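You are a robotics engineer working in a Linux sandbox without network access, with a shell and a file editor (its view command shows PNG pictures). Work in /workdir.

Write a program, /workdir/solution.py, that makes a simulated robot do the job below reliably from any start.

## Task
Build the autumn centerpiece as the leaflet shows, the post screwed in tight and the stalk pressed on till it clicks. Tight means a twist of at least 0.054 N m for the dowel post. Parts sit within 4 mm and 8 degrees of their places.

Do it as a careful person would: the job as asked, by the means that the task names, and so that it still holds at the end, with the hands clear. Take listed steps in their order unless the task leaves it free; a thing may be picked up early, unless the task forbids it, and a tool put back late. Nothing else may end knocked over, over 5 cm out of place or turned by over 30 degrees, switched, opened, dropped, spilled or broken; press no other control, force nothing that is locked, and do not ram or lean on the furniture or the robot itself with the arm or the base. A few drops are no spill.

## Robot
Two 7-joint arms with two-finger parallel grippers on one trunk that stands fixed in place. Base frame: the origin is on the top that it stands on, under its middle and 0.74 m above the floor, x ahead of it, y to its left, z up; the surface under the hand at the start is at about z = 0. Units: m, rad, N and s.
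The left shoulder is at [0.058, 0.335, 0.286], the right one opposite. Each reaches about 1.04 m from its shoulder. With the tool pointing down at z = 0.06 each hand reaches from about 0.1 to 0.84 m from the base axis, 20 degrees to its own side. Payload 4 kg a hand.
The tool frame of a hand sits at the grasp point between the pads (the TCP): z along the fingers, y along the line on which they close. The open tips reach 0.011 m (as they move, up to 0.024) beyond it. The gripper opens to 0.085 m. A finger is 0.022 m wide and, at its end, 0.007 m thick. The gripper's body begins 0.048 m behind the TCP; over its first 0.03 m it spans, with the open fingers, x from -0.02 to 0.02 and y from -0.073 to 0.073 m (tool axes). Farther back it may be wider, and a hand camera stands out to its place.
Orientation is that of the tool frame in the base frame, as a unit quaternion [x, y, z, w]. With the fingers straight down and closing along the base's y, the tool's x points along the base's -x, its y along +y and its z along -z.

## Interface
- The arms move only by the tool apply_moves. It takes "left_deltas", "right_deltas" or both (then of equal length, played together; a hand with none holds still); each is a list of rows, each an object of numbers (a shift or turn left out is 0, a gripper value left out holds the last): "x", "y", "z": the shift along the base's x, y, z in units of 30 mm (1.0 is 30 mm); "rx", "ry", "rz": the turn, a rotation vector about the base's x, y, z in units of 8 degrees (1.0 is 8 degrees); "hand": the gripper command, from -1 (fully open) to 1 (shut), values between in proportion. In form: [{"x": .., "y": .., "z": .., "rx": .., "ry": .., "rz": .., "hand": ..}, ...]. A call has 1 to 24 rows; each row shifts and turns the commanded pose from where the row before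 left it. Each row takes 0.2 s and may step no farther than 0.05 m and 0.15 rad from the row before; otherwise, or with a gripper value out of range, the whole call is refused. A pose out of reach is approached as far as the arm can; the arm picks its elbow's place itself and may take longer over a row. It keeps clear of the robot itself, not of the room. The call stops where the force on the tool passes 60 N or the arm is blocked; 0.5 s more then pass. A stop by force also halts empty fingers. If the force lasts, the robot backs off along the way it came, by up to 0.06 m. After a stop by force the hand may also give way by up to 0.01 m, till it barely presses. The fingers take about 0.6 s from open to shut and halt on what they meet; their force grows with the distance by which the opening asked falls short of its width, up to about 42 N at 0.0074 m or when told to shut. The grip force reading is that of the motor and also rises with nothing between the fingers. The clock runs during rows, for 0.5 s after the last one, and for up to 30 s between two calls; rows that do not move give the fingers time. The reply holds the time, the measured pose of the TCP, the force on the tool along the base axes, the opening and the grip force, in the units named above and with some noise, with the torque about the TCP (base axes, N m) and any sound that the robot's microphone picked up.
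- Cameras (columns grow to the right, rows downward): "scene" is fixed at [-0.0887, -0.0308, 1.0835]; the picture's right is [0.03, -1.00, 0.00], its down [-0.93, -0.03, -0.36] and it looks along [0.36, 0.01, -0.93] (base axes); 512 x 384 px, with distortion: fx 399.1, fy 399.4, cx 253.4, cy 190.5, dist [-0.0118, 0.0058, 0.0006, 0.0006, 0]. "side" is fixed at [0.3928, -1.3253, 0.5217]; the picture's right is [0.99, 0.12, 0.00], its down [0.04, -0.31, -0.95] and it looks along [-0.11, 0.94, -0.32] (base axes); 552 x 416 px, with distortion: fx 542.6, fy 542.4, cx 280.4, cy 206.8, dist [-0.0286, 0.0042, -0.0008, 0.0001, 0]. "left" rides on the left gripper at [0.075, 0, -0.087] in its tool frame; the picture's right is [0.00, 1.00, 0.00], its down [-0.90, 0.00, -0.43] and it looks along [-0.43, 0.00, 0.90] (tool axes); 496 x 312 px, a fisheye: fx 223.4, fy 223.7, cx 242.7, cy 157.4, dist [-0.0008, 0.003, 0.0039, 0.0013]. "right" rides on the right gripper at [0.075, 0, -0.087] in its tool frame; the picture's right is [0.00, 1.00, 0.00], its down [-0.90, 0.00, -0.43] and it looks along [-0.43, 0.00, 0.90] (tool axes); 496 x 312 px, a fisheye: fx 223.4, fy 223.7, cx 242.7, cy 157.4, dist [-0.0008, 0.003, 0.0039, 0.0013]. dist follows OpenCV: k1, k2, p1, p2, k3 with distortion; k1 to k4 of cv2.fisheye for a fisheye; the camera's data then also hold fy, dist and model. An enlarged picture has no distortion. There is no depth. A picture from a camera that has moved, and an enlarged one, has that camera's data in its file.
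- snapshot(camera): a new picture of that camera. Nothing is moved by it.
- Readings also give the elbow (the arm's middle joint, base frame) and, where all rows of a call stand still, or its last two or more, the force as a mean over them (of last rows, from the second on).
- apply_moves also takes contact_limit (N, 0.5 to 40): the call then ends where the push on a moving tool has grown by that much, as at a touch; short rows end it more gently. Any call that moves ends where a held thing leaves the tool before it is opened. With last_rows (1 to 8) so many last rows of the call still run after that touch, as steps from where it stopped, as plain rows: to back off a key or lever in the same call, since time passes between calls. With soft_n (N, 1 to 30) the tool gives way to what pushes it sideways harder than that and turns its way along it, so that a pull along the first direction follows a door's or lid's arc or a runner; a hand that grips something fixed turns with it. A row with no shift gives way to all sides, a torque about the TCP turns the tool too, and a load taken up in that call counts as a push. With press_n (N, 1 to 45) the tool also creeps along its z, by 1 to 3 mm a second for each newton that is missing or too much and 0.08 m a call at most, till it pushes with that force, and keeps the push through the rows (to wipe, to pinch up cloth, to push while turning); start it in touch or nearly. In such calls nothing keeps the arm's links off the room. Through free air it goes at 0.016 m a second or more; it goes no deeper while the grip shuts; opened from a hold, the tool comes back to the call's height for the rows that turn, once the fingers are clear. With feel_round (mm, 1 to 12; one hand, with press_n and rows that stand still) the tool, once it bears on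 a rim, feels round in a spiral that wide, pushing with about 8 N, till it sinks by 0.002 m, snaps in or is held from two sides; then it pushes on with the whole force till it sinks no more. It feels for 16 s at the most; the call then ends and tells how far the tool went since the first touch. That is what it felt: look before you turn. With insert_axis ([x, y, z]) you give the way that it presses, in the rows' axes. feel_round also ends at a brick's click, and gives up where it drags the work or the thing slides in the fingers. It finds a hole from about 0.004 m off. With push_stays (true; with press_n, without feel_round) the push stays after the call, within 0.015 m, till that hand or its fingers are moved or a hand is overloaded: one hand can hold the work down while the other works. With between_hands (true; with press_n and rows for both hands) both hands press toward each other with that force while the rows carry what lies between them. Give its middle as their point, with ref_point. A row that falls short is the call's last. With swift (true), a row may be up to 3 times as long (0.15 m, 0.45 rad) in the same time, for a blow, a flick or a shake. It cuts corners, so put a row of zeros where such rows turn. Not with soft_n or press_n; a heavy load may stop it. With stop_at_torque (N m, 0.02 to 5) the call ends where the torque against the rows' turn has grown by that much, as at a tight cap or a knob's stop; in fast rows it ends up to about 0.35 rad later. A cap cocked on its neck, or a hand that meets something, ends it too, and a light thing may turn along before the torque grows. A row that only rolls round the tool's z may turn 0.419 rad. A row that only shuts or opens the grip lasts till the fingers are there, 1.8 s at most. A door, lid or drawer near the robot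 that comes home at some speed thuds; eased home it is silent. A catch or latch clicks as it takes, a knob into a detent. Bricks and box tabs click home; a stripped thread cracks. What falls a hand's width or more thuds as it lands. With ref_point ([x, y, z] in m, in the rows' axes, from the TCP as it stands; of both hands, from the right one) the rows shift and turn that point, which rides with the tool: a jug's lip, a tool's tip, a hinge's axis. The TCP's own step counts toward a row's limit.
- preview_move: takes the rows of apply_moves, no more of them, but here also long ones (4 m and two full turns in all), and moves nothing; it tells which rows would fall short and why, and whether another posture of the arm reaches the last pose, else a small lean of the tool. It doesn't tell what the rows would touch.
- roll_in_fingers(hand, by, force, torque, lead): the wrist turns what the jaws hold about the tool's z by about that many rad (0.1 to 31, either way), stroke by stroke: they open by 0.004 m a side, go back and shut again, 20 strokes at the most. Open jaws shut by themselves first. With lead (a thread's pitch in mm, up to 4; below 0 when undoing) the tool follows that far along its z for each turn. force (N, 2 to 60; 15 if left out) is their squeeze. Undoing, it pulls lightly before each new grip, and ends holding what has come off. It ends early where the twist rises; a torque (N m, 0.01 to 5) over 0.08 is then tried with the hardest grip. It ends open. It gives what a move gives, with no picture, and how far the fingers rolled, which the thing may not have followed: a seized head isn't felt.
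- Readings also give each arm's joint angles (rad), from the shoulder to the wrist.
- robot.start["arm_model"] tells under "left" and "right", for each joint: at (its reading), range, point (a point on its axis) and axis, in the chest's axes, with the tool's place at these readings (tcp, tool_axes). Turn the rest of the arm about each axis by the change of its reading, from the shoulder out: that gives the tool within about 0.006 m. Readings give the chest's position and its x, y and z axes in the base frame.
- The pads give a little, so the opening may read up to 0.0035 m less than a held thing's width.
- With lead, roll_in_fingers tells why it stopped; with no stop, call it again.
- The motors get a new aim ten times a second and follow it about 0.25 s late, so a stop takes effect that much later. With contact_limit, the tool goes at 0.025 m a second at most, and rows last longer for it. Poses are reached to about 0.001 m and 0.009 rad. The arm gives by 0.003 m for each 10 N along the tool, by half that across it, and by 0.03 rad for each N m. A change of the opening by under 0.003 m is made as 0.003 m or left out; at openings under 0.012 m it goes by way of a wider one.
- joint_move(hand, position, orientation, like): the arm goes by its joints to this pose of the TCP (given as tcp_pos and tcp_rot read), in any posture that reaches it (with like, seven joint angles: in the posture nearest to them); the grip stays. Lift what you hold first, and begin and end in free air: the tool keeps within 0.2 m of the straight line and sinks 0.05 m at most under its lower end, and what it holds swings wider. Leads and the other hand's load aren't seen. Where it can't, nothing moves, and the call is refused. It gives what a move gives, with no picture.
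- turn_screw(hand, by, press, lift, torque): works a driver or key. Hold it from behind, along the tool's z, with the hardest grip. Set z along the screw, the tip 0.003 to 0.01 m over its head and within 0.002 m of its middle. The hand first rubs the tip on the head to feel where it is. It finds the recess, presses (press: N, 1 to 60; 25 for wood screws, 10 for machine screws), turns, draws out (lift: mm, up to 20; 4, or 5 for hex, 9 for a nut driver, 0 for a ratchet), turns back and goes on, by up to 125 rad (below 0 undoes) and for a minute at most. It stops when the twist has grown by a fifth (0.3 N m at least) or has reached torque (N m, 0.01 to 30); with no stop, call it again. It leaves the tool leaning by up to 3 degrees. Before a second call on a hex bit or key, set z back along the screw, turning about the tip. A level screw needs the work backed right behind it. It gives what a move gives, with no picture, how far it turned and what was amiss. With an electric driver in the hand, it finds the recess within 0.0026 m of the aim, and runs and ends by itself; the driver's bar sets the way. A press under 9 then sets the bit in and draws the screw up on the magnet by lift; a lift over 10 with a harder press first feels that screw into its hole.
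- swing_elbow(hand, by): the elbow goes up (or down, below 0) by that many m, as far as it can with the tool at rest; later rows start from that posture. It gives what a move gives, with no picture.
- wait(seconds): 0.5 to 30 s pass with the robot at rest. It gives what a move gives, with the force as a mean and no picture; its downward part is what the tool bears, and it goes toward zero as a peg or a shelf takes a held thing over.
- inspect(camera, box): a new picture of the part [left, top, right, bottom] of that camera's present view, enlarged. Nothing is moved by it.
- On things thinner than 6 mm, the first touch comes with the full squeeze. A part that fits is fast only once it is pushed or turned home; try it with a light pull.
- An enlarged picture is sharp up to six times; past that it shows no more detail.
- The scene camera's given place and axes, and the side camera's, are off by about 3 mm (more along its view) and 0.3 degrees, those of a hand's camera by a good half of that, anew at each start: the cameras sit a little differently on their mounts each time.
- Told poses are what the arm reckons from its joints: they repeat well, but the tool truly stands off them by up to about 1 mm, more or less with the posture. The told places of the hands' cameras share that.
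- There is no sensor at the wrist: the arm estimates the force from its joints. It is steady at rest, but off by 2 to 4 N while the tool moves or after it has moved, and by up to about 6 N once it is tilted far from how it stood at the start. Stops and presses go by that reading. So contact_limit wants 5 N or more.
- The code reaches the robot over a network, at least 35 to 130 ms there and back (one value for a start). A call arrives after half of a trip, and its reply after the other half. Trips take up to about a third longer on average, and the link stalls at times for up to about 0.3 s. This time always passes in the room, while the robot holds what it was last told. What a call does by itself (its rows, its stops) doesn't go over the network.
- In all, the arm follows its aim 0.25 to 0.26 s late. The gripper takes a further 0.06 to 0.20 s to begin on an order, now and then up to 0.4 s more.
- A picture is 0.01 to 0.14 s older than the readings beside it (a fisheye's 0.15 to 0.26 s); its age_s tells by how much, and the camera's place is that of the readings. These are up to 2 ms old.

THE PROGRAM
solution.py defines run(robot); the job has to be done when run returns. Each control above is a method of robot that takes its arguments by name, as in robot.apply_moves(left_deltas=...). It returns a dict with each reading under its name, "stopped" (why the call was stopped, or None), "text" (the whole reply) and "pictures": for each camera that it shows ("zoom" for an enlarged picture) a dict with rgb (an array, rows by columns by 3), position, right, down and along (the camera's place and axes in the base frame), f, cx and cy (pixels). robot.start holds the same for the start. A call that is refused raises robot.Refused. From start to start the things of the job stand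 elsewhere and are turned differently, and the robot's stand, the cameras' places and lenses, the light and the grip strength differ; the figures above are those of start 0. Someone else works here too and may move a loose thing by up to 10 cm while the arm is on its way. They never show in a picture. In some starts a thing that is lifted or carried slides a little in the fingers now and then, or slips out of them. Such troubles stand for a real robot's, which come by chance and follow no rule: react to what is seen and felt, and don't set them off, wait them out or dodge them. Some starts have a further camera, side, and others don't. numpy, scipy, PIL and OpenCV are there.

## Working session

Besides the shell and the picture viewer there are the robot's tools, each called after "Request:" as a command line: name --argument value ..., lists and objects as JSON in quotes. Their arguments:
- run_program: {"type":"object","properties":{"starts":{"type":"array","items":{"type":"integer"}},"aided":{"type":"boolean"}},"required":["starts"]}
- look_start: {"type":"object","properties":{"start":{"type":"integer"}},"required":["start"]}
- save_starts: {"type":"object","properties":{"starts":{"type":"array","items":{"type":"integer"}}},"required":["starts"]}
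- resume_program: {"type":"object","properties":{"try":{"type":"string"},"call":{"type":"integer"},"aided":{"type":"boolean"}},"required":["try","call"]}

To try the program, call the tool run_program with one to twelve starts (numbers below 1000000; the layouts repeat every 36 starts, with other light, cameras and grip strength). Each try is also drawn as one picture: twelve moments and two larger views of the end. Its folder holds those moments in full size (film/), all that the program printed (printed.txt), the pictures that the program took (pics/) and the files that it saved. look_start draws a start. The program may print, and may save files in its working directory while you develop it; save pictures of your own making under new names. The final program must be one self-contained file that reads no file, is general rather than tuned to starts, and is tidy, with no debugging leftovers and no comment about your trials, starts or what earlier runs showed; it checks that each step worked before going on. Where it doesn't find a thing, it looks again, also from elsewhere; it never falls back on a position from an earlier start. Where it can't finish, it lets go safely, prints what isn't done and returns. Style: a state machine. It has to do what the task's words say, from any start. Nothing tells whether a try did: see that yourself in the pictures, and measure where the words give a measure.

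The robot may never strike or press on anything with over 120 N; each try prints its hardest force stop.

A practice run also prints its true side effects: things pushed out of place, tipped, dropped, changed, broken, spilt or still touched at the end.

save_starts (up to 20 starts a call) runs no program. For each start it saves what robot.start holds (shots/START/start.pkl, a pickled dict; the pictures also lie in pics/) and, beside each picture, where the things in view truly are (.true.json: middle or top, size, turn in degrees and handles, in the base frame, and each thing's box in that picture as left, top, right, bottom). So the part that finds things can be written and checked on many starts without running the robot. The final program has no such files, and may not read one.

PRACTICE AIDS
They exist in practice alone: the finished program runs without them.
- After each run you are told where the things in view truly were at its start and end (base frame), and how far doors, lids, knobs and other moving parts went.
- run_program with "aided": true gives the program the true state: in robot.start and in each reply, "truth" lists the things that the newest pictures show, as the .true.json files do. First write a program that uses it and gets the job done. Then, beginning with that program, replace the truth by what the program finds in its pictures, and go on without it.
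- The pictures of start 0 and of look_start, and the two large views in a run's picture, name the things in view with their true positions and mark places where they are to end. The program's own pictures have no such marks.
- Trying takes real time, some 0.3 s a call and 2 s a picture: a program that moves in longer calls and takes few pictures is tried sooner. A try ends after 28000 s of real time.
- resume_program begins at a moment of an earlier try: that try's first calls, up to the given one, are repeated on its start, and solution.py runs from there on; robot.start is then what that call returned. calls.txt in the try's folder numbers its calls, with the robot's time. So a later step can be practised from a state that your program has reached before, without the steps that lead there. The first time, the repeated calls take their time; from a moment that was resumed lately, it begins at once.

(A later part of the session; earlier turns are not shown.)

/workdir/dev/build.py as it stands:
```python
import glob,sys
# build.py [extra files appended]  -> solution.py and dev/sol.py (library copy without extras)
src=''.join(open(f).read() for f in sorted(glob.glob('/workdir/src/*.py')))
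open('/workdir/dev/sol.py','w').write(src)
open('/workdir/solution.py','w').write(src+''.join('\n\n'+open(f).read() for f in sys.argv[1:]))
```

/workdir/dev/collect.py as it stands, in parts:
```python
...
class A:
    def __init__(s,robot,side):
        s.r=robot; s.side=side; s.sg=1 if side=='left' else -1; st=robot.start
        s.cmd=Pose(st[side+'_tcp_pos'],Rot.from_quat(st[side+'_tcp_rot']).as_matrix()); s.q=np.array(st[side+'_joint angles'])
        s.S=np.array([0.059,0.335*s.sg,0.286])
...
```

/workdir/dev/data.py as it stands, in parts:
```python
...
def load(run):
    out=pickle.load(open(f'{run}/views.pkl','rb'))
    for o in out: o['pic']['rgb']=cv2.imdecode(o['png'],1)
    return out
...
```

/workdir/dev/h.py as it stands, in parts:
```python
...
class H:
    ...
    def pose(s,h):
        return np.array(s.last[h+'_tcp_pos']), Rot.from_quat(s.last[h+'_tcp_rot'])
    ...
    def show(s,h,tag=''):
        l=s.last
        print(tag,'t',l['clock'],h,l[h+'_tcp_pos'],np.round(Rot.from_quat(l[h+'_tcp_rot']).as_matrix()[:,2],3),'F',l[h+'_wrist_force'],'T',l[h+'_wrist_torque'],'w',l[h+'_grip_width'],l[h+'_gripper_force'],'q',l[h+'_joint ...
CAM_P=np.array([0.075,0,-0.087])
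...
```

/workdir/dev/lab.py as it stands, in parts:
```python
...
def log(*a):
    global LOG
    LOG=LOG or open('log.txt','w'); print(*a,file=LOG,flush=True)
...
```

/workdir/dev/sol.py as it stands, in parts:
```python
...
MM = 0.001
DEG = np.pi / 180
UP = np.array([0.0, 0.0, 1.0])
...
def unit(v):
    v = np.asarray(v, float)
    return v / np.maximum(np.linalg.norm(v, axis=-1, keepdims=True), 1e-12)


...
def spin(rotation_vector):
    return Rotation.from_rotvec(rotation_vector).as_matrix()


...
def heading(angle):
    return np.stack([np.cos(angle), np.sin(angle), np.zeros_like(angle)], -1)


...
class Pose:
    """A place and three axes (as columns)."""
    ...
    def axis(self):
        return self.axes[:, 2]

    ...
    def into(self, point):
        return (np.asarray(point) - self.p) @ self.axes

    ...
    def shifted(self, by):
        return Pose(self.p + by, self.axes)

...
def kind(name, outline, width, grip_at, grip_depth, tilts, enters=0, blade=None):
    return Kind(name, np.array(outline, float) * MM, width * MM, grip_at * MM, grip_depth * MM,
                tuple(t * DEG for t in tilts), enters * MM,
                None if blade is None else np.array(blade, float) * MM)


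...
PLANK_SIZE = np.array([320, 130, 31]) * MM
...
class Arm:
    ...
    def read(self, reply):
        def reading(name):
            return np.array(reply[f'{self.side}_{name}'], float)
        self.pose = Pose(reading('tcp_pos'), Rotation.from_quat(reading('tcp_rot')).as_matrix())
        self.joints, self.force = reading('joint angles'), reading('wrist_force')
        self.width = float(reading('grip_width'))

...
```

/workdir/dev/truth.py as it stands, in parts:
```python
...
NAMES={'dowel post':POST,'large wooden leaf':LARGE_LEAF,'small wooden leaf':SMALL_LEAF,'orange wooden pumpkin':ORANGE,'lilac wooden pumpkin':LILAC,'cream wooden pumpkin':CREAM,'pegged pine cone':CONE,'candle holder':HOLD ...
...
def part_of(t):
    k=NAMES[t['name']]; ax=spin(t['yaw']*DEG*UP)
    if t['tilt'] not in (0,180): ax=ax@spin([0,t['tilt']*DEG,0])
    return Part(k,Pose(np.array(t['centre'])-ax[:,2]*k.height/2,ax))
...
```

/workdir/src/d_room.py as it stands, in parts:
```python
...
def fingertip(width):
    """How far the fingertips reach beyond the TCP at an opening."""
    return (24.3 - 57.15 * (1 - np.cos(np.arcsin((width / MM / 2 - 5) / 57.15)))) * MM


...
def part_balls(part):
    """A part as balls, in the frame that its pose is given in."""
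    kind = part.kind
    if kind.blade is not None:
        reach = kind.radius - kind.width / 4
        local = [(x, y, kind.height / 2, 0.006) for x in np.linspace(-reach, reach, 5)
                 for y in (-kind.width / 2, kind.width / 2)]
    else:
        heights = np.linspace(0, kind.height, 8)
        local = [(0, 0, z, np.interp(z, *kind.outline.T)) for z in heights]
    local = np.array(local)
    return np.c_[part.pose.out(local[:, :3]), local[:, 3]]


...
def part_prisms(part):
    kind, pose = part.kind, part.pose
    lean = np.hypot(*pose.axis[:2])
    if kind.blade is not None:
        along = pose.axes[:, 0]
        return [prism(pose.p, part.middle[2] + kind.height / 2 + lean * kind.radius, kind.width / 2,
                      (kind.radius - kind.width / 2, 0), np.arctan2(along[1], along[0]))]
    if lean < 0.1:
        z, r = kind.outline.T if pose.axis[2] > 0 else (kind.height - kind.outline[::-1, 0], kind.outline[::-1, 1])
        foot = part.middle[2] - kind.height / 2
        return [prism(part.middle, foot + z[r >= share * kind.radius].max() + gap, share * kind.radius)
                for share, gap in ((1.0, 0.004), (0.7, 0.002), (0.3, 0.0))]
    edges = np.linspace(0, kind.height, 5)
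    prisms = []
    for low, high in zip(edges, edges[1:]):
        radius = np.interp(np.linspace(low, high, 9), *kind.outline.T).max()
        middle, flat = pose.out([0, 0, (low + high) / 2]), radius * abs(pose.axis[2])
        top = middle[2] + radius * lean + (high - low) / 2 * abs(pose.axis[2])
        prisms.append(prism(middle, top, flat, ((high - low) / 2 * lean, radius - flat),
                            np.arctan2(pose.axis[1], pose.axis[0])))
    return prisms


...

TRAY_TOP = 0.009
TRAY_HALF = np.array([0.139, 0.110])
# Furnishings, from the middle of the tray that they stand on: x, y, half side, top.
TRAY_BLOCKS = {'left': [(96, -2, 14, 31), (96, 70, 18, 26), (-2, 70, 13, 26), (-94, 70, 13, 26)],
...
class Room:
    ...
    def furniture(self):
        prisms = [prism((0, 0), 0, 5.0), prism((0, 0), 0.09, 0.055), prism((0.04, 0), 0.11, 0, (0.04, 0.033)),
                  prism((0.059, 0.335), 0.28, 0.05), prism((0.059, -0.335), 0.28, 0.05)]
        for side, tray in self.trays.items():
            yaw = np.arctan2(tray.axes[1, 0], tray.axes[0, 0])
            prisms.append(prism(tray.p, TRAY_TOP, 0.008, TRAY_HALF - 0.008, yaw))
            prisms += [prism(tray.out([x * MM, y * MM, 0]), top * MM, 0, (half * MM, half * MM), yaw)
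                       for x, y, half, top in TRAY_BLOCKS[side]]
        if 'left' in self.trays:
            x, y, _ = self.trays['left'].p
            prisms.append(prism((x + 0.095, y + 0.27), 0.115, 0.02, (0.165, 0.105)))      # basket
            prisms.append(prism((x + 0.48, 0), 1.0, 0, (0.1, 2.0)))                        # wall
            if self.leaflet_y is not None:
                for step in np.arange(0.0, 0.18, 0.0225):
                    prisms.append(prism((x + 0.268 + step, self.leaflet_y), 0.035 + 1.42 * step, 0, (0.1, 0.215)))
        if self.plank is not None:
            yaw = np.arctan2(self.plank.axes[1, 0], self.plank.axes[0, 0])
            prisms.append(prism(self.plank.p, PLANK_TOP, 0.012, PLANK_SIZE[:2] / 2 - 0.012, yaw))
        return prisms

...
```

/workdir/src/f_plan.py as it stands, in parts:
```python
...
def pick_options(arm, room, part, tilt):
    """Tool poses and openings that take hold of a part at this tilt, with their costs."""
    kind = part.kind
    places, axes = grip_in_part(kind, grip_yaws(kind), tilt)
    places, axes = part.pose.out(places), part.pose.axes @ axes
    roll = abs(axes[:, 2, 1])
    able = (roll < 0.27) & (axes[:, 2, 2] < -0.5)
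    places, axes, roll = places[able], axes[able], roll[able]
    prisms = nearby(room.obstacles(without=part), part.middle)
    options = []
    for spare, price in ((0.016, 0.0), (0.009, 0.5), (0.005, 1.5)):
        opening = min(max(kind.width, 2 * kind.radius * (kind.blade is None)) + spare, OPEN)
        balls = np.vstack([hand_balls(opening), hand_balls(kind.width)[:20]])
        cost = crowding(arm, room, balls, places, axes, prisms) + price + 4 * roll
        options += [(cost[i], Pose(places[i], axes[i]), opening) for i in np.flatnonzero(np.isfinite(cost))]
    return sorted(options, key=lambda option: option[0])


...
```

View /workdir/m.png

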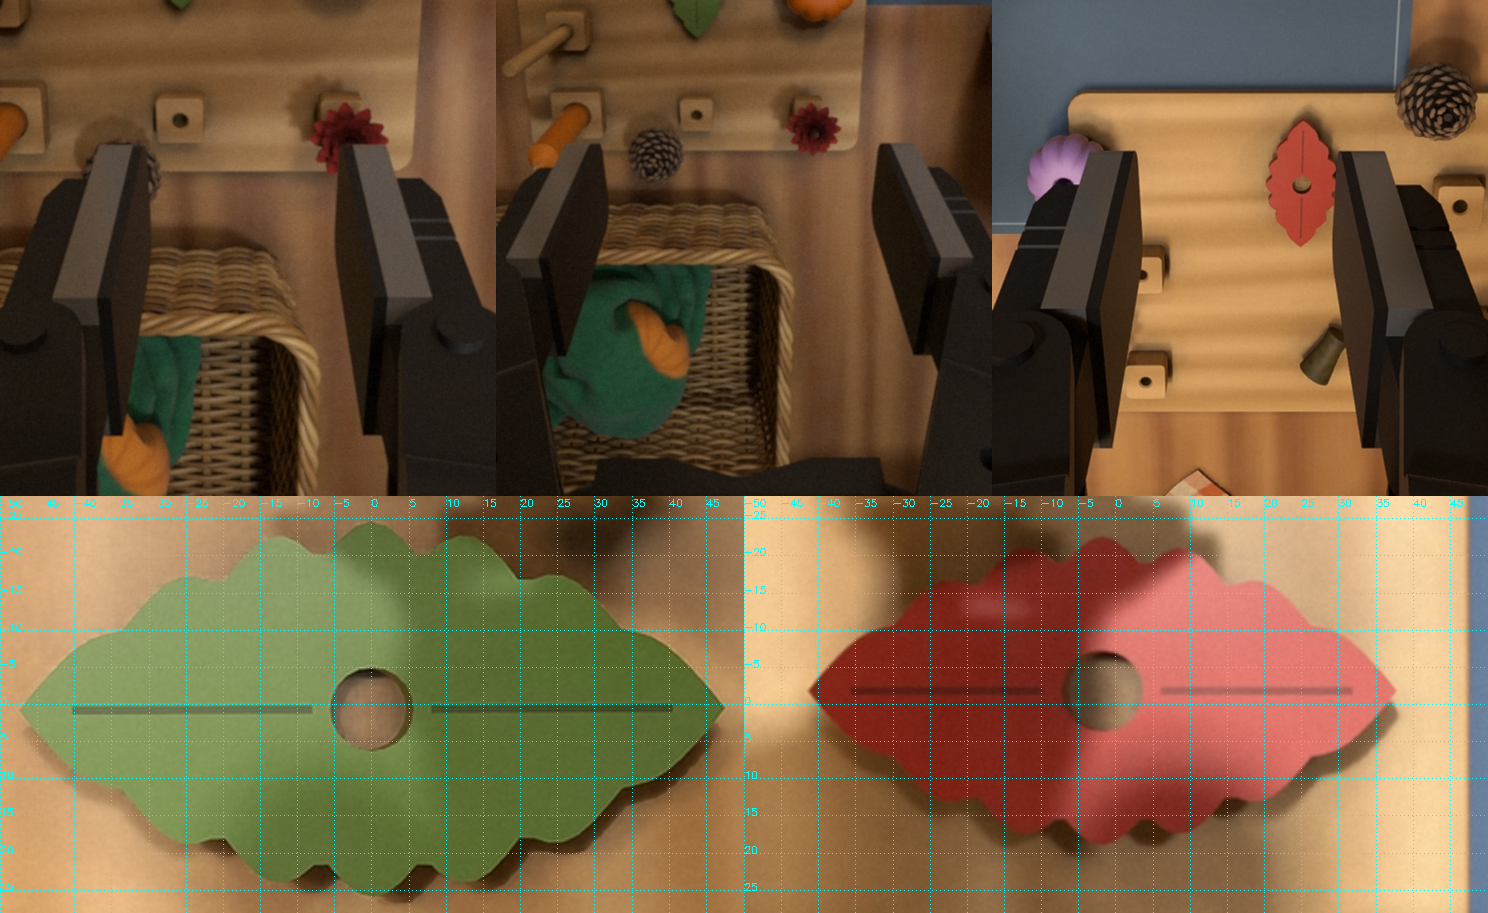

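```bash
cd /workdir/src && cat > b_kit.py <<'E'


# ---------------------------------------------------------------- the kit

@dataclass(eq=False)
class Kind:
    """A sort of thing. Its frame has the origin at its foot and z along its axis."""
    name: str
    colours: tuple
    profile: np.ndarray          # (height, radius, raggedness) from foot to top
    rims: np.ndarray             # of its holes: (x, y, z, radius)
    outline: np.ndarray = None   # (x, y) round a flat thing, counterclockwise
    width: float = 0.0           # between the pads
    grip_at: float = 0.0         # height of the grip
    grip_depth: float = 0.0      # of that point behind the fingertips
    tilts: tuple = ()            # of the hand against the axis, best first
    enters: float = 0.0          # how deep it sits in its hole

    @property
    def flat(self):
        return self.outline is not None

    @property
    def height(self):
        return self.profile[-1, 0]

    @property
    def radius(self):
        return self.profile[:, 1].max()

    @property
    def size(self):
        """The radius of a ball round it."""
        return np.hypot(self.profile[:, 0] - self.height / 2, self.profile[:, 1]).max()

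    def radius_at(self, heights):
        return np.interp(heights, self.profile[:, 0], self.profile[:, 1], left=0, right=0)


def make_kind(name, colours, profile, rims=(), outline=None, grip=(0, 0, 0), tilts=(), enters=0):
    profile = np.array([(*row, 0.2)[:3] for row in profile]) * MM
    return Kind(name, tuple(colours.split()), profile, np.reshape(rims, (-1, 4)) * MM,
                None if outline is None else np.array(outline) * MM, *np.array(grip) * MM,
                tuple(tilt * DEG for tilt in tilts), enters * MM)


def pumpkin(colour, radius, height, tilts):
    shape = [(0, 0.42), (0.02, 0.58), (0.08, 0.74), (0.18, 0.88), (0.33, 0.97), (0.5, 1.0)]
    shape += [(1 - z, r) for z, r in shape[-2::-1]]
    return make_kind(f'{colour} pumpkin', colour, [(z * height, r * radius * 0.98, 0.022 * radius) for z, r in shape],
                     [(0, 0, z, r) for z, r in ((0, 6.5), (1, 5.5), (height - 1, 5.5), (height, 6.5))],
                     grip=(2 * radius, height / 2, 8), tilts=tilts)


def leaf(name, colour, length, width):
    share = np.linspace(0, 1, 57)[:-1]
    edge = np.c_[length * (0.5 - share),
                 width / 2 * np.sin(np.pi * share) ** 0.8 * (0.86 + 0.14 * abs(np.sin(7 * np.pi * share)))]
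    return make_kind(name, colour, [(0, length / 2), (5, length / 2)], [(0, 0, 0, 5.35), (0, 0, 5, 5.35)],
                     np.vstack([edge, -edge]), (width, 2.5, 4), (-24, -22, 34, 38, 44))


def dahlia(colour):
    profile = [(0, 2.4), (0.6, 3), (38, 3), (42, 5, 1), (44.5, 15, 2), (47, 18, 2), (54, 17, 1.5), (59, 12, 1.2),
               (62, 5, 1.2)]
    return make_kind(f'{colour} dahlia', f'{colour} stem', profile, grip=(41, 50, 8), tilts=ANY_TILT, enters=16)


def board(name, colour, length, width, height, corner, rims=()):
    angles = np.linspace(0, np.pi / 2, 6)
    quarter = np.c_[length / 2 - corner + corner * np.cos(angles), width / 2 - corner + corner * np.sin(angles)]
    half = np.vstack([quarter, quarter[::-1] * [-1, 1]])
    return make_kind(name, colour, [(0, length / 2, 0.5), (height, length / 2, 0.5)], rims, np.vstack([half, -half]),
                     (width, 0, 0))


ANY_TILT = (20, 30, 10, 40, 0, 46, -15, -30, -40, -46)
POST = make_kind('post', 'pale', [(0, 2.4), (0.6, 3), (10, 3), (10.01, 5), (137, 5), (138, 4)], [(0, 0, 138, 4)],
                 grip=(10, 124, 14), tilts=(0,), enters=10)
LARGE_LEAF, SMALL_LEAF = leaf('large leaf', 'green', 92, 48), leaf('small leaf', 'coral', 78, 40)
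ORANGE = pumpkin('orange', 29, 42, (-24, 32, 38, -20, 44))
LILAC = pumpkin('lilac', 24, 35, (20, 30, 10, 40, 0, -10, -20, -30, 46, -40))
CREAM = pumpkin('cream', 19, 28, ANY_TILT)
STALK = make_kind('stalk', 'olive', [(0, 10.3), (21, 7), (30.5, 7.5)], grip=(17, 14, 8), tilts=ANY_TILT, enters=11)
CONE = make_kind('cone', 'scales', [(0, 3.4), (0.6, 4), (17, 4), (17.01, 8, 1), (21, 16, 1), (28, 20, 1), (40, 19, 1),
                                    (55, 13, 1), (65, 6, 1), (69, 2, 1)],
                 grip=(42.5, 32, 8), tilts=(30, 20, 40, 10, 0, 46, -15, -30, -40), enters=17)
HOLDER = make_kind('holder', 'brass', [(0, 11.4), (0.6, 12), (10, 12), (10.01, 17), (14, 17), (14.01, 14.5),
                                       (28, 14.5), (32, 17)], [(0, 0, 32, 17), (0, 0, 32, 12.3), (0, 0, 31, 11.3)],
                   grip=(34, 24, 8), tilts=ANY_TILT, enters=10)
RED, YELLOW, PINK = dahlia('red'), dahlia('yellow'), dahlia('pink')
CANDLE = make_kind('candle', 'orange', [(0, 9.8), (0.7, 10.5), (95, 10.5), (102, 4), (102.01, 0.7), (108, 0.7)],
                   grip=(21, 78, 10), tilts=ANY_TILT, enters=18)

# The plank's y points to its back. Each hole: x, y, radius at the mouth.
HOLES = {'post': (0, 15, 4.25), 'cone left': (-72, 32, 5.3), 'cone right': (72, 32, 5.3),
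         'holder left': (-127.5, 0, 13.3), 'holder right': (127.5, 0, 13.3),
         'dahlia left': (-60, -40, 4.3), 'dahlia middle': (0, -46.5, 4.3), 'dahlia right': (60, -40, 4.3)}
PLANK = board('plank', 'walnut', 320, 130, 31, 22,
              [(0, 15, 31, 7.5)] + [(x, y, 31 - d, r - d) for x, y, r in HOLES.values() for d in (0, 1)])
TRAY = board('tray', 'pale', 280, 220, 9, 12)


@dataclass(eq=False)
class Part:
    kind: Kind
    pose: Pose

    @property
    def middle(self):
        return self.pose.out([0, 0, self.kind.height / 2])
E
cat > c_vision.py <<'E'


# ---------------------------------------------------------------- pictures

class Picture:
    """An enlarged, undistorted picture of a hand's camera."""

    def __init__(self, data, camera, tool, opening):
        self.camera, self.tool, self.opening = camera, tool, opening
        self.f, self.centre = data['f'], np.array([data['cx'], data['cy']])
        self.rgb = cv2.GaussianBlur(data['rgb'].astype(np.float32), (0, 0), 0.8)
        self.size = np.array(self.rgb.shape[1::-1])
        red, green, blue = np.moveaxis(np.log(self.rgb + 8), -1, 0)
        self.tones = np.dstack([2.2 * (red - green), 1.5 * (blue - green), green])
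        self.shares = None

    def project(self, points):
        local = self.camera.into(points)
        return self.f * local[..., :2] / np.maximum(local[..., 2:], 0.01) + self.centre

    def rays(self, pixels):
        flat = (np.asarray(pixels) - self.centre) / self.f
        return unit(np.concatenate([flat, np.ones_like(flat[..., :1])], -1) @ self.camera.axes.T)

    def at_height(self, pixels, z):
        rays = self.rays(pixels)
        return self.camera.p + rays * (z - self.camera.p[2]) / np.minimum(rays[..., 2:], -0.02)

    def scale(self, points):
        """Pixels to the metre there."""
        return self.f / np.maximum(self.camera.into(points)[..., 2], 0.01)

    def shows(self, points, border=0):
        pixels = self.project(points)
        return ((pixels > border) & (pixels < self.size - 1 - border)).all(-1) & ~self.behind_fingers(points)

    def behind_fingers(self, points):
        """Whether the gripper is in the line of sight to these points."""
        eye, y, z = self.tool.into(self.camera.p), self.opening / 2, fingertip(self.opening)
        way = self.tool.into(points) - eye
        way = np.where(abs(way) < 1e-9, 1e-9, way)
        boxes = [((-0.02, -0.075, -0.2), (0.02, 0.075, z - 0.062))]
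        for side in (1, -1):
            boxes += [((-0.0115, side * (y + 0.0004), z - 0.04), (0.0115, side * (y + 0.013), z + 0.0005)),
                      ((-0.02, side * (y + 0.003), z - 0.065), (0.02, side * (y + 0.03), z - 0.036))]
        hidden = np.zeros(way.shape[:-1], bool)
        for corner, opposite in boxes:
            first, second = (corner - eye) / way, (opposite - eye) / way
            enter, leave = np.minimum(first, second).max(-1), np.maximum(first, second).min(-1)
            hidden |= (enter < leave) & (enter < 1) & (leave > 0)
        return hidden

    def colour(self, names):
        """For each pixel, the chance that it has one of these colours."""
        if self.shares is None:
            self.shares = colour_shares(self)
        return sum(self.shares[name] for name in names)


def sample(image, pixels):
    pixels = np.asarray(pixels, np.float32)
    return cv2.remap(image, pixels[..., 0], pixels[..., 1], cv2.INTER_LINEAR, borderMode=cv2.BORDER_REPLICATE)


# ---------------------------------------------------------------- the edges that a thing should show

@dataclass
class Edges:
    points: np.ndarray
    along: np.ndarray       # direction of the edge
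    outward: np.ndarray     # away from the thing's own colour
    slack: np.ndarray       # how far the real edge may stray
    outer: np.ndarray       # whether it borders on the background

    def only(self, keep):
        return Edges(*(values[keep] for values in vars(self).values()))


def make_edges(points, along, outward, slack, outer):
    return Edges(points, np.broadcast_to(along, points.shape), np.broadcast_to(outward, points.shape),
                 np.broadcast_to(slack, len(points)), np.broadcast_to(outer, len(points)))


def joined(pieces):
    return Edges(*(np.concatenate(values) for values in zip(*(vars(piece).values() for piece in pieces))))


def circle(centre, radius, spacing, slack, outer):
    out = heading(np.linspace(0, 2 * np.pi, max(10, int(2 * np.pi * radius / spacing)), endpoint=False))
    return make_edges(centre + radius * out, np.cross(UP, out), out, slack, outer)


def rim_edges(kind, eye, spacing):
    """The rims of the holes in the face that is turned to the eye."""
    pieces = []
    for x, y, z, radius in kind.rims:
        face, sign = (kind.height, 1) if z > kind.height / 2 else (0.0, -1)
        if sign * (eye[2] - face) > 0.15 * np.linalg.norm(eye - [x, y, face]):
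            rim = circle([x, y, z], radius, min(spacing, 0.0012), 0.0002, False)
            crossing = rim.points + (eye - rim.points) * ((face - z) / (eye[2] - z))
            pieces.append(rim.only(np.linalg.norm(crossing[:, :2] - [x, y], axis=1) < radius + abs(face - z) + 1e-6))
    return pieces


def flat_edges(kind, eye, spacing):
    corners = np.vstack([kind.outline, kind.outline[:1]])
    run = np.r_[0, np.cumsum(np.linalg.norm(np.diff(corners, axis=0), axis=1))]
    stops = np.arange(spacing / 2, run[-1], spacing)

    def walk(by):
        return np.stack([np.interp(by % run[-1], run, corners[:, i]) for i in (0, 1)] + [0 * by], -1)
    foot, along = walk(stops), unit(walk(stops + 0.001) - walk(stops - 0.001))
    outward = np.cross(along, UP)
    side_seen = ((eye - foot) * outward).sum(1) > 0
    near, far = (foot + kind.height * UP, foot) if eye[2] > kind.height / 2 else (foot, foot + kind.height * UP)
    return [make_edges(near, along, outward, kind.profile[0, 2], ~side_seen),
            make_edges(far, along, outward, kind.profile[0, 2], True).only(side_seen)]


def turned_edges(kind, eye, spacing):
    """Where the surface of a turned part bends away from the eye, as far as the part doesn't hide it."""
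    z, r, slack = kind.profile.T
    dz, dr = np.diff(np.r_[0, z, z[-1]]), np.diff(np.r_[0, r, 0])
    faces = unit(np.c_[dz, -dr])                        # their normals: away from the axis, along it
    reach, azimuth = max(np.hypot(eye[0], eye[1]), 1e-6), np.arctan2(eye[1], eye[0])
    pieces = []
    for i in range(len(z)):
        if faces[i, 0] * faces[i + 1, 1] > faces[i, 1] * faces[i + 1, 0]:
            ring = circle([0, 0, z[i]], r[i], spacing, slack[i], True)
            normals = [ring.outward * face[0] + UP * face[1] for face in faces[i:i + 2]]
            seen = [((eye - ring.points) * normal).sum(1) > 0 for normal in normals]
            sight = unit(eye - ring.points)
            normal = normals[0] + normals[1]
            ring.outward = normal - sight * (normal * sight).sum(1, keepdims=True)
            pieces.append(ring.only(seen[0] != seen[1]))
        if i and faces[i, 0] > 0.05:
            cosine = (r[i] - faces[i, 1] / faces[i, 0] * (eye[2] - z[i])) / reach
            count = int(round(np.hypot(dz[i], dr[i]) * reach / np.linalg.norm(eye - z[i] * UP) / spacing))
            share = ((np.arange(count) + 0.5) / max(count, 1))[:, None]
            for side in (1, -1) if abs(cosine) < 1 else ():
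                out = heading(np.array(azimuth + side * np.arccos(cosine)))
                step = dr[i] * out + dz[i] * UP
                pieces.append(make_edges(r[i - 1] * out + z[i - 1] * UP + share * step, unit(step),
                                         faces[i, 0] * out + faces[i, 1] * UP, max(slack[i - 1], slack[i]), True))
    edges = joined(pieces)
    steps = np.geomspace(0.0008, 2 * kind.size, 28)
    line = edges.points[:, None] + np.r_[steps, -steps][:, None] * unit(eye - edges.points)[:, None]
    inside = np.hypot(line[..., 0], line[..., 1]) < kind.radius_at(line[..., 2]) - 0.0002
    edges.outer = ~inside[:, len(steps):].any(1)
    return [edges.only(~inside[:, :len(steps)].any(1) & (edges.outer | (edges.slack < 0.0005)))]


def edges_of(kind, pose, picture):
    eye = pose.into(picture.camera.p)
    spacing = max(3 / picture.scale(pose.p), min(kind.size, 0.05) / 22)
    edges = joined((flat_edges if kind.flat else turned_edges)(kind, eye, spacing) + rim_edges(kind, eye, spacing))
    return Edges(pose.out(edges.points), edges.along @ pose.axes.T, edges.outward @ pose.axes.T,
                 edges.slack, edges.outer)


# ---------------------------------------------------------------- fitting poses to pictures

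def freedom(shift=(0, 0, 0), turn=(0, 0, 0), axes=np.eye(3)):
    """The motions that a fit may make: columns of (shift, turn) along the given axes, as large as they are likely."""
    sizes = np.r_[np.multiply(shift, MM), np.multiply(turn, DEG)]
    return (np.kron(np.eye(2), axes) * sizes)[:, sizes > 0]


def moved(pose, pivot, motion):
    turn = spin(motion[3:])
    return Pose(pivot + motion[:3] + turn @ (pose.p - pivot), turn @ pose.axes)


class Probes:
    """Short lines across the expected edges, with what the picture shows along each of them."""

    def __init__(self, picture, edges, colours, pivot, motions, doubt):
        edges = edges.only(picture.shows(edges.points, 3))
        pixels = picture.project(edges.points)

        def flow(shift):
            return (picture.project(edges.points + 1e-4 * shift) - pixels) / 1e-4
        along = unit(flow(edges.along))
        across = along[:, ::-1] * [1, -1]
        across *= np.where((flow(edges.outward) * across).sum(1) < 0, -1, 1)[:, None]
        self.scale, self.outer, self.count = picture.scale(edges.points), edges.outer, len(pixels)
        self.slack = np.hypot(edges.slack * self.scale, 0.8)
        gains = [(flow(motion[:3] + np.cross(motion[3:], edges.points - pivot)) * across).sum(1)
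                 for motion in motions.T]
        self.gains = np.stack(gains + [0.6 * edges.slack * self.scale * edges.outer], -1)   # the last: its size
        if self.count == 0:
            return
        self.half = int(min(90, (3 * np.linalg.norm(self.gains @ doubt, axis=1) + 3 * self.slack).max() + 8))
        lines = pixels[:, None] + np.arange(-self.half, self.half + 1)[:, None] * across[:, None]
        tones = sum(sample(picture.tones, lines + side * along[:, None]) for side in (-1.5, 0, 1.5)) / 3
        step = np.linalg.norm(ndimage.correlate1d(tones, [-0.5, -0.5, 0, 0.5, 0.5], axis=1, mode='nearest'), axis=2)
        crest = (step / (ndimage.maximum_filter1d(step, 7, axis=1) + 1e-6)) ** 8
        crest /= np.maximum(ndimage.uniform_filter1d(crest, 5, axis=1) * 5, 1)
        self.edge = crest * step ** 2 / (step ** 2 + 0.1 ** 2)
        self.contrast = np.zeros_like(self.edge)
        if colours:
            total = np.cumsum(sample(picture.colour(colours), lines), 1)
            span = int(max(3, 0.0025 * np.median(self.scale)))
            padded = np.pad(total, ((0, 0), (span, span)), mode='edge')
            self.contrast = (2 * total - padded[:, :-2 * span] - padded[:, 2 * span:]) / span * edges.outer[:, None]
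            self.contrast[:, :span] = self.contrast[:, -span:] = 0
            self.edge *= np.where(edges.outer[:, None], 0.75 + 0.25 * self.contrast, 1)

    def table(self, blur):
        """The reward for each line at each offset, for edges that may be off by this many pixels."""
        width = np.hypot(self.slack, blur)[:, None]
        length = self.edge.shape[1]
        spread = np.exp(-2 * (np.pi * width * np.fft.rfftfreq(length + 40)) ** 2)
        near = np.fft.irfft(np.fft.rfft(self.edge, length + 40) * spread, length + 40)[:, :length] * width * 2.5
        return np.tanh(1.3 * near) + 0.6 * np.maximum(self.contrast, -0.3)

    def rewards(self, table, trials):
        """(trial, line): the reward after each trial motion."""
        offsets = np.clip(trials @ self.gains.T + self.half, 0, 2 * self.half - 1e-3)
        first = offsets.astype(int)
        share, first = offsets - first, first + np.arange(self.count) * table.shape[1]
        return table.take(first) * (1 - share) + table.take(first + 1) * share


@dataclass
class Fit:
    pose: Pose
    support: float      # how well the pictures show the expected edges, about 0 to 1
    lines: int


def fit(edges_for, colours, pose, pivot, motions, pictures, trials=400):
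    """The pose near the given one whose edges the pictures show best, by a narrowing random search."""
    random = np.random.default_rng(0)
    count = motions.shape[1] + 1
    state, doubt = np.zeros(count), np.eye(count)
    for narrowest in (0.25, 0.06, 0.0):
        now, base = moved(pose, pivot, motions @ state[:-1]), np.r_[state[:-1], 0]
        probes = [Probes(picture, edges_for(now, picture), colours, pivot + motions[:3] @ state[:-1], motions, doubt)
                  for picture in pictures]
        probes = [probe for probe in probes if probe.count >= 8]
        if not probes:
            return Fit(pose, 0.0, 0)
        for round_number in range(5):
            tried = state + random.standard_normal((trials, count)) @ doubt.T
            tried[0] = state
            worth = -0.5 * (tried ** 2).sum(1)
            for probe in probes:
                table = probe.table(0.35 * np.linalg.norm(probe.gains @ doubt, axis=1))
                worth += probe.rewards(table, tried - base).sum(1) * min(0.5, 70 / probe.count)
            best = tried[np.argsort(-worth)[:trials // 12]]
            if narrowest == 0 and round_number == 4:
                best = best[:8]
            state = best[:len(best) // 2].mean(0)
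            scatter = (best - state).T @ (best - state) / len(best)
            doubt = np.linalg.cholesky(0.8 * scatter + 0.2 * doubt @ doubt.T * 0.5 + 1e-8 * np.eye(count))
        doubt = np.linalg.cholesky(doubt @ doubt.T + narrowest ** 2 * np.eye(count))
    support = np.concatenate([probe.rewards(probe.table(0.0), (state - base)[None])[0] for probe in probes])
    return Fit(moved(pose, pivot, motions @ state[:-1]), float(support.mean()), len(support))


def fit_part(kind, pose, motions, pictures, pivot=None, **options):
    pivot = pose.out([0, 0, kind.height / 2]) if pivot is None else pivot
    return fit(lambda now, picture: edges_of(kind, now, picture), kind.colours, pose, pivot, motions, pictures,
               **options)
E
python3 - <<'E'
import re
s=open('d_room.py').read()
s=s.replace("kind.blade is not None","kind.flat").replace("np.interp(z, *kind.outline.T)","kind.radius_at(z)").replace("np.interp(np.linspace(low, high, 9), *kind.outline.T)","kind.radius_at(np.linspace(low, high, 9))")
s=s.replace("z, r = kind.outline.T if pose.axis[2] > 0 else (kind.height - kind.outline[::-1, 0], kind.outline[::-1, 1])","z, r, _ = kind.profile.T\n        z = z if pose.axis[2] > 0 else kind.height - z")
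s=s.replace("PLANK_TOP, 0.012, PLANK_SIZE[:2] / 2 - 0.012","PLANK.height, 0.02, PLANK.outline.max(0) - 0.02").replace("TRAY_TOP, 0.008, TRAY_HALF - 0.008","TRAY.height, 0.01, TRAY.outline.max(0) - 0.01").replace("TRAY_TOP = 0.009\nTRAY_HALF = np.array([0.139, 0.110])\n","")
open('d_room.py','w').write(s)
s=open('f_plan.py').read()
s=s.replace("kind.blade is not None","kind.flat").replace("(kind.blade is None)","(not kind.flat)")
open('f_plan.py','w').write(s)
E
cat > c0_colours.py <<'E'


def colour_shares(picture):
    import collections
    return collections.defaultdict(lambda: np.zeros(picture.rgb.shape[:2], np.float32))
E
cd ..; python3 dev/build.py; cat > dev/vt.py <<'E'
from truth import *
import pickle,time
np.set_printoptions(precision=2,suppress=True,linewidth=200)
MOUNT0=Pose(np.array([75,0,-87])*MM,np.array([[0,1,0],[-0.9027,0,-0.4302],[-0.4302,0,0.9027]]).T)
def picture_of(v,offset=(0,0,0)):
    d=dict(v['pic']); d['rgb']=cv2.imdecode(v['png'],1)
    ax=np.array([d['right'],d['down'],d['along']]).T; u,_,w=np.linalg.svd(ax); ax=u@w
    if 'tool' in v: p=v['tool'][0]; wd=v['width']
    else: p=v['reading'][v['side']+'_tcp_pos']; wd=v['reading'][v['side']+'_grip_width']
    tool=Pose(p,ax@MOUNT0.axes.T)
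    P=Picture(d,Pose(tool.out(MOUNT0.p+offset),ax),tool,wd); P.v=v; P.raw=d['rgb']; return P
def views(run): return pickle.load(open(f'/workdir/runs/{run}/views.pkl','rb'))
def draw(im,P,edges,col=(0,255,255),s=1):
    e=edges.only(P.shows(edges.points))
    for u,o in zip(P.project(e.points),e.outer):
        cv2.circle(im,tuple(int(x) for x in np.round(((u+0.5)*s-0.5)*16)),12,col if o else (0,255,0),-1,cv2.LINE_AA,4)
    return im
def over(P,kind,pose,txt='',s=1):
    im=cv2.resize(P.raw,None,fx=s,fy=s,interpolation=cv2.INTER_CUBIC); draw(im,P,edges_of(kind,pose,P),s=s); cv2.putText(im,txt,(3,14),0,0.45,(255,255,0),1); return im
def sheet(ims,cols,name='m.png',w=None):
    if w: ims=[cv2.resize(i,None,fx=w/max(i.shape[:2]),fy=w/max(i.shape[:2]),interpolation=cv2.INTER_AREA) for i in ims]
    h=max(i.shape[0] for i in ims); w=max(i.shape[1] for i in ims)
    ims=[cv2.copyMakeBorder(i,0,h-i.shape[0],0,w-i.shape[1],0) for i in ims]
    while len(ims)%cols: ims.append(np.zeros_like(ims[0]))
    cv2.imwrite('/workdir/'+name,np.vstack([np.hstack(ims[i:i+cols]) for i in range(0,len(ims),cols)])[...,::-1])
KINDS={k.name:k for k in list(NAMES.values())+[STALK]}
E
cat > dev/t2.py <<'E'
from vt import *
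ims=[]
for v in views('012_start3'):
    if v['tag']!='pre': continue
    P=picture_of(v); k=KINDS[v['kind']]
    c=[part_of(t) for t in v['truth'] if NAMES.get(t['name']) is k]; c=min(c,key=lambda p:np.linalg.norm(P.project(p.middle)-248))
    t0=time.time(); f=fit_part(k,c.pose.shifted([0.003,-0.003,0]),freedom((4,4,1),(0,0,5 if k.flat else 0)),[P])
    print(k.name,(f.pose.p-c.pose.p)*1000,'%.2f'%f.support,f.lines,'%.2fs'%(time.time()-t0))
    ims.append(over(P,k,f.pose,k.name))
del ims[4]
sheet(ims[:12],4,w=400)
E
cd dev; python3 t2.py
```

```text
large leaf [ 0.5  -0.66  2.68] 0.62 135 0.05s
orange pumpkin [1.03 0.52 0.15] 0.71 198 0.05s
small leaf [-0.8  -1.91  1.75] 0.62 136 0.03s
lilac pumpkin [-1.31  0.65  0.58] 0.70 223 0.06s
cream pumpkin [ 3. -3.  0.] 0.00 0 0.01s
cream pumpkin [0.22 0.77 1.2 ] 0.71 244 0.07s
cone [ 1.09 -3.29 -0.01] 0.80 106 0.03s
cone [-0.82  0.91  0.17] 0.85 92 0.03s
holder [ 2.11  1.92 -0.28] 0.71 423 0.09s
holder [-0.25  0.37  0.6 ] 0.74 425 0.10s
yellow dahlia [-0.24  2.37 -0.01] 0.83 123 0.07s
red dahlia [ 0.49  0.   -0.01] 0.77 119 0.06s
pink dahlia [-0.68  2.27  0.07] 0.81 116 0.05s
candle [-3.71  0.2   0.36] 0.40 100 0.04s
candle [ 0.17  0.54 -0.04] 0.39 100 0.04s
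```

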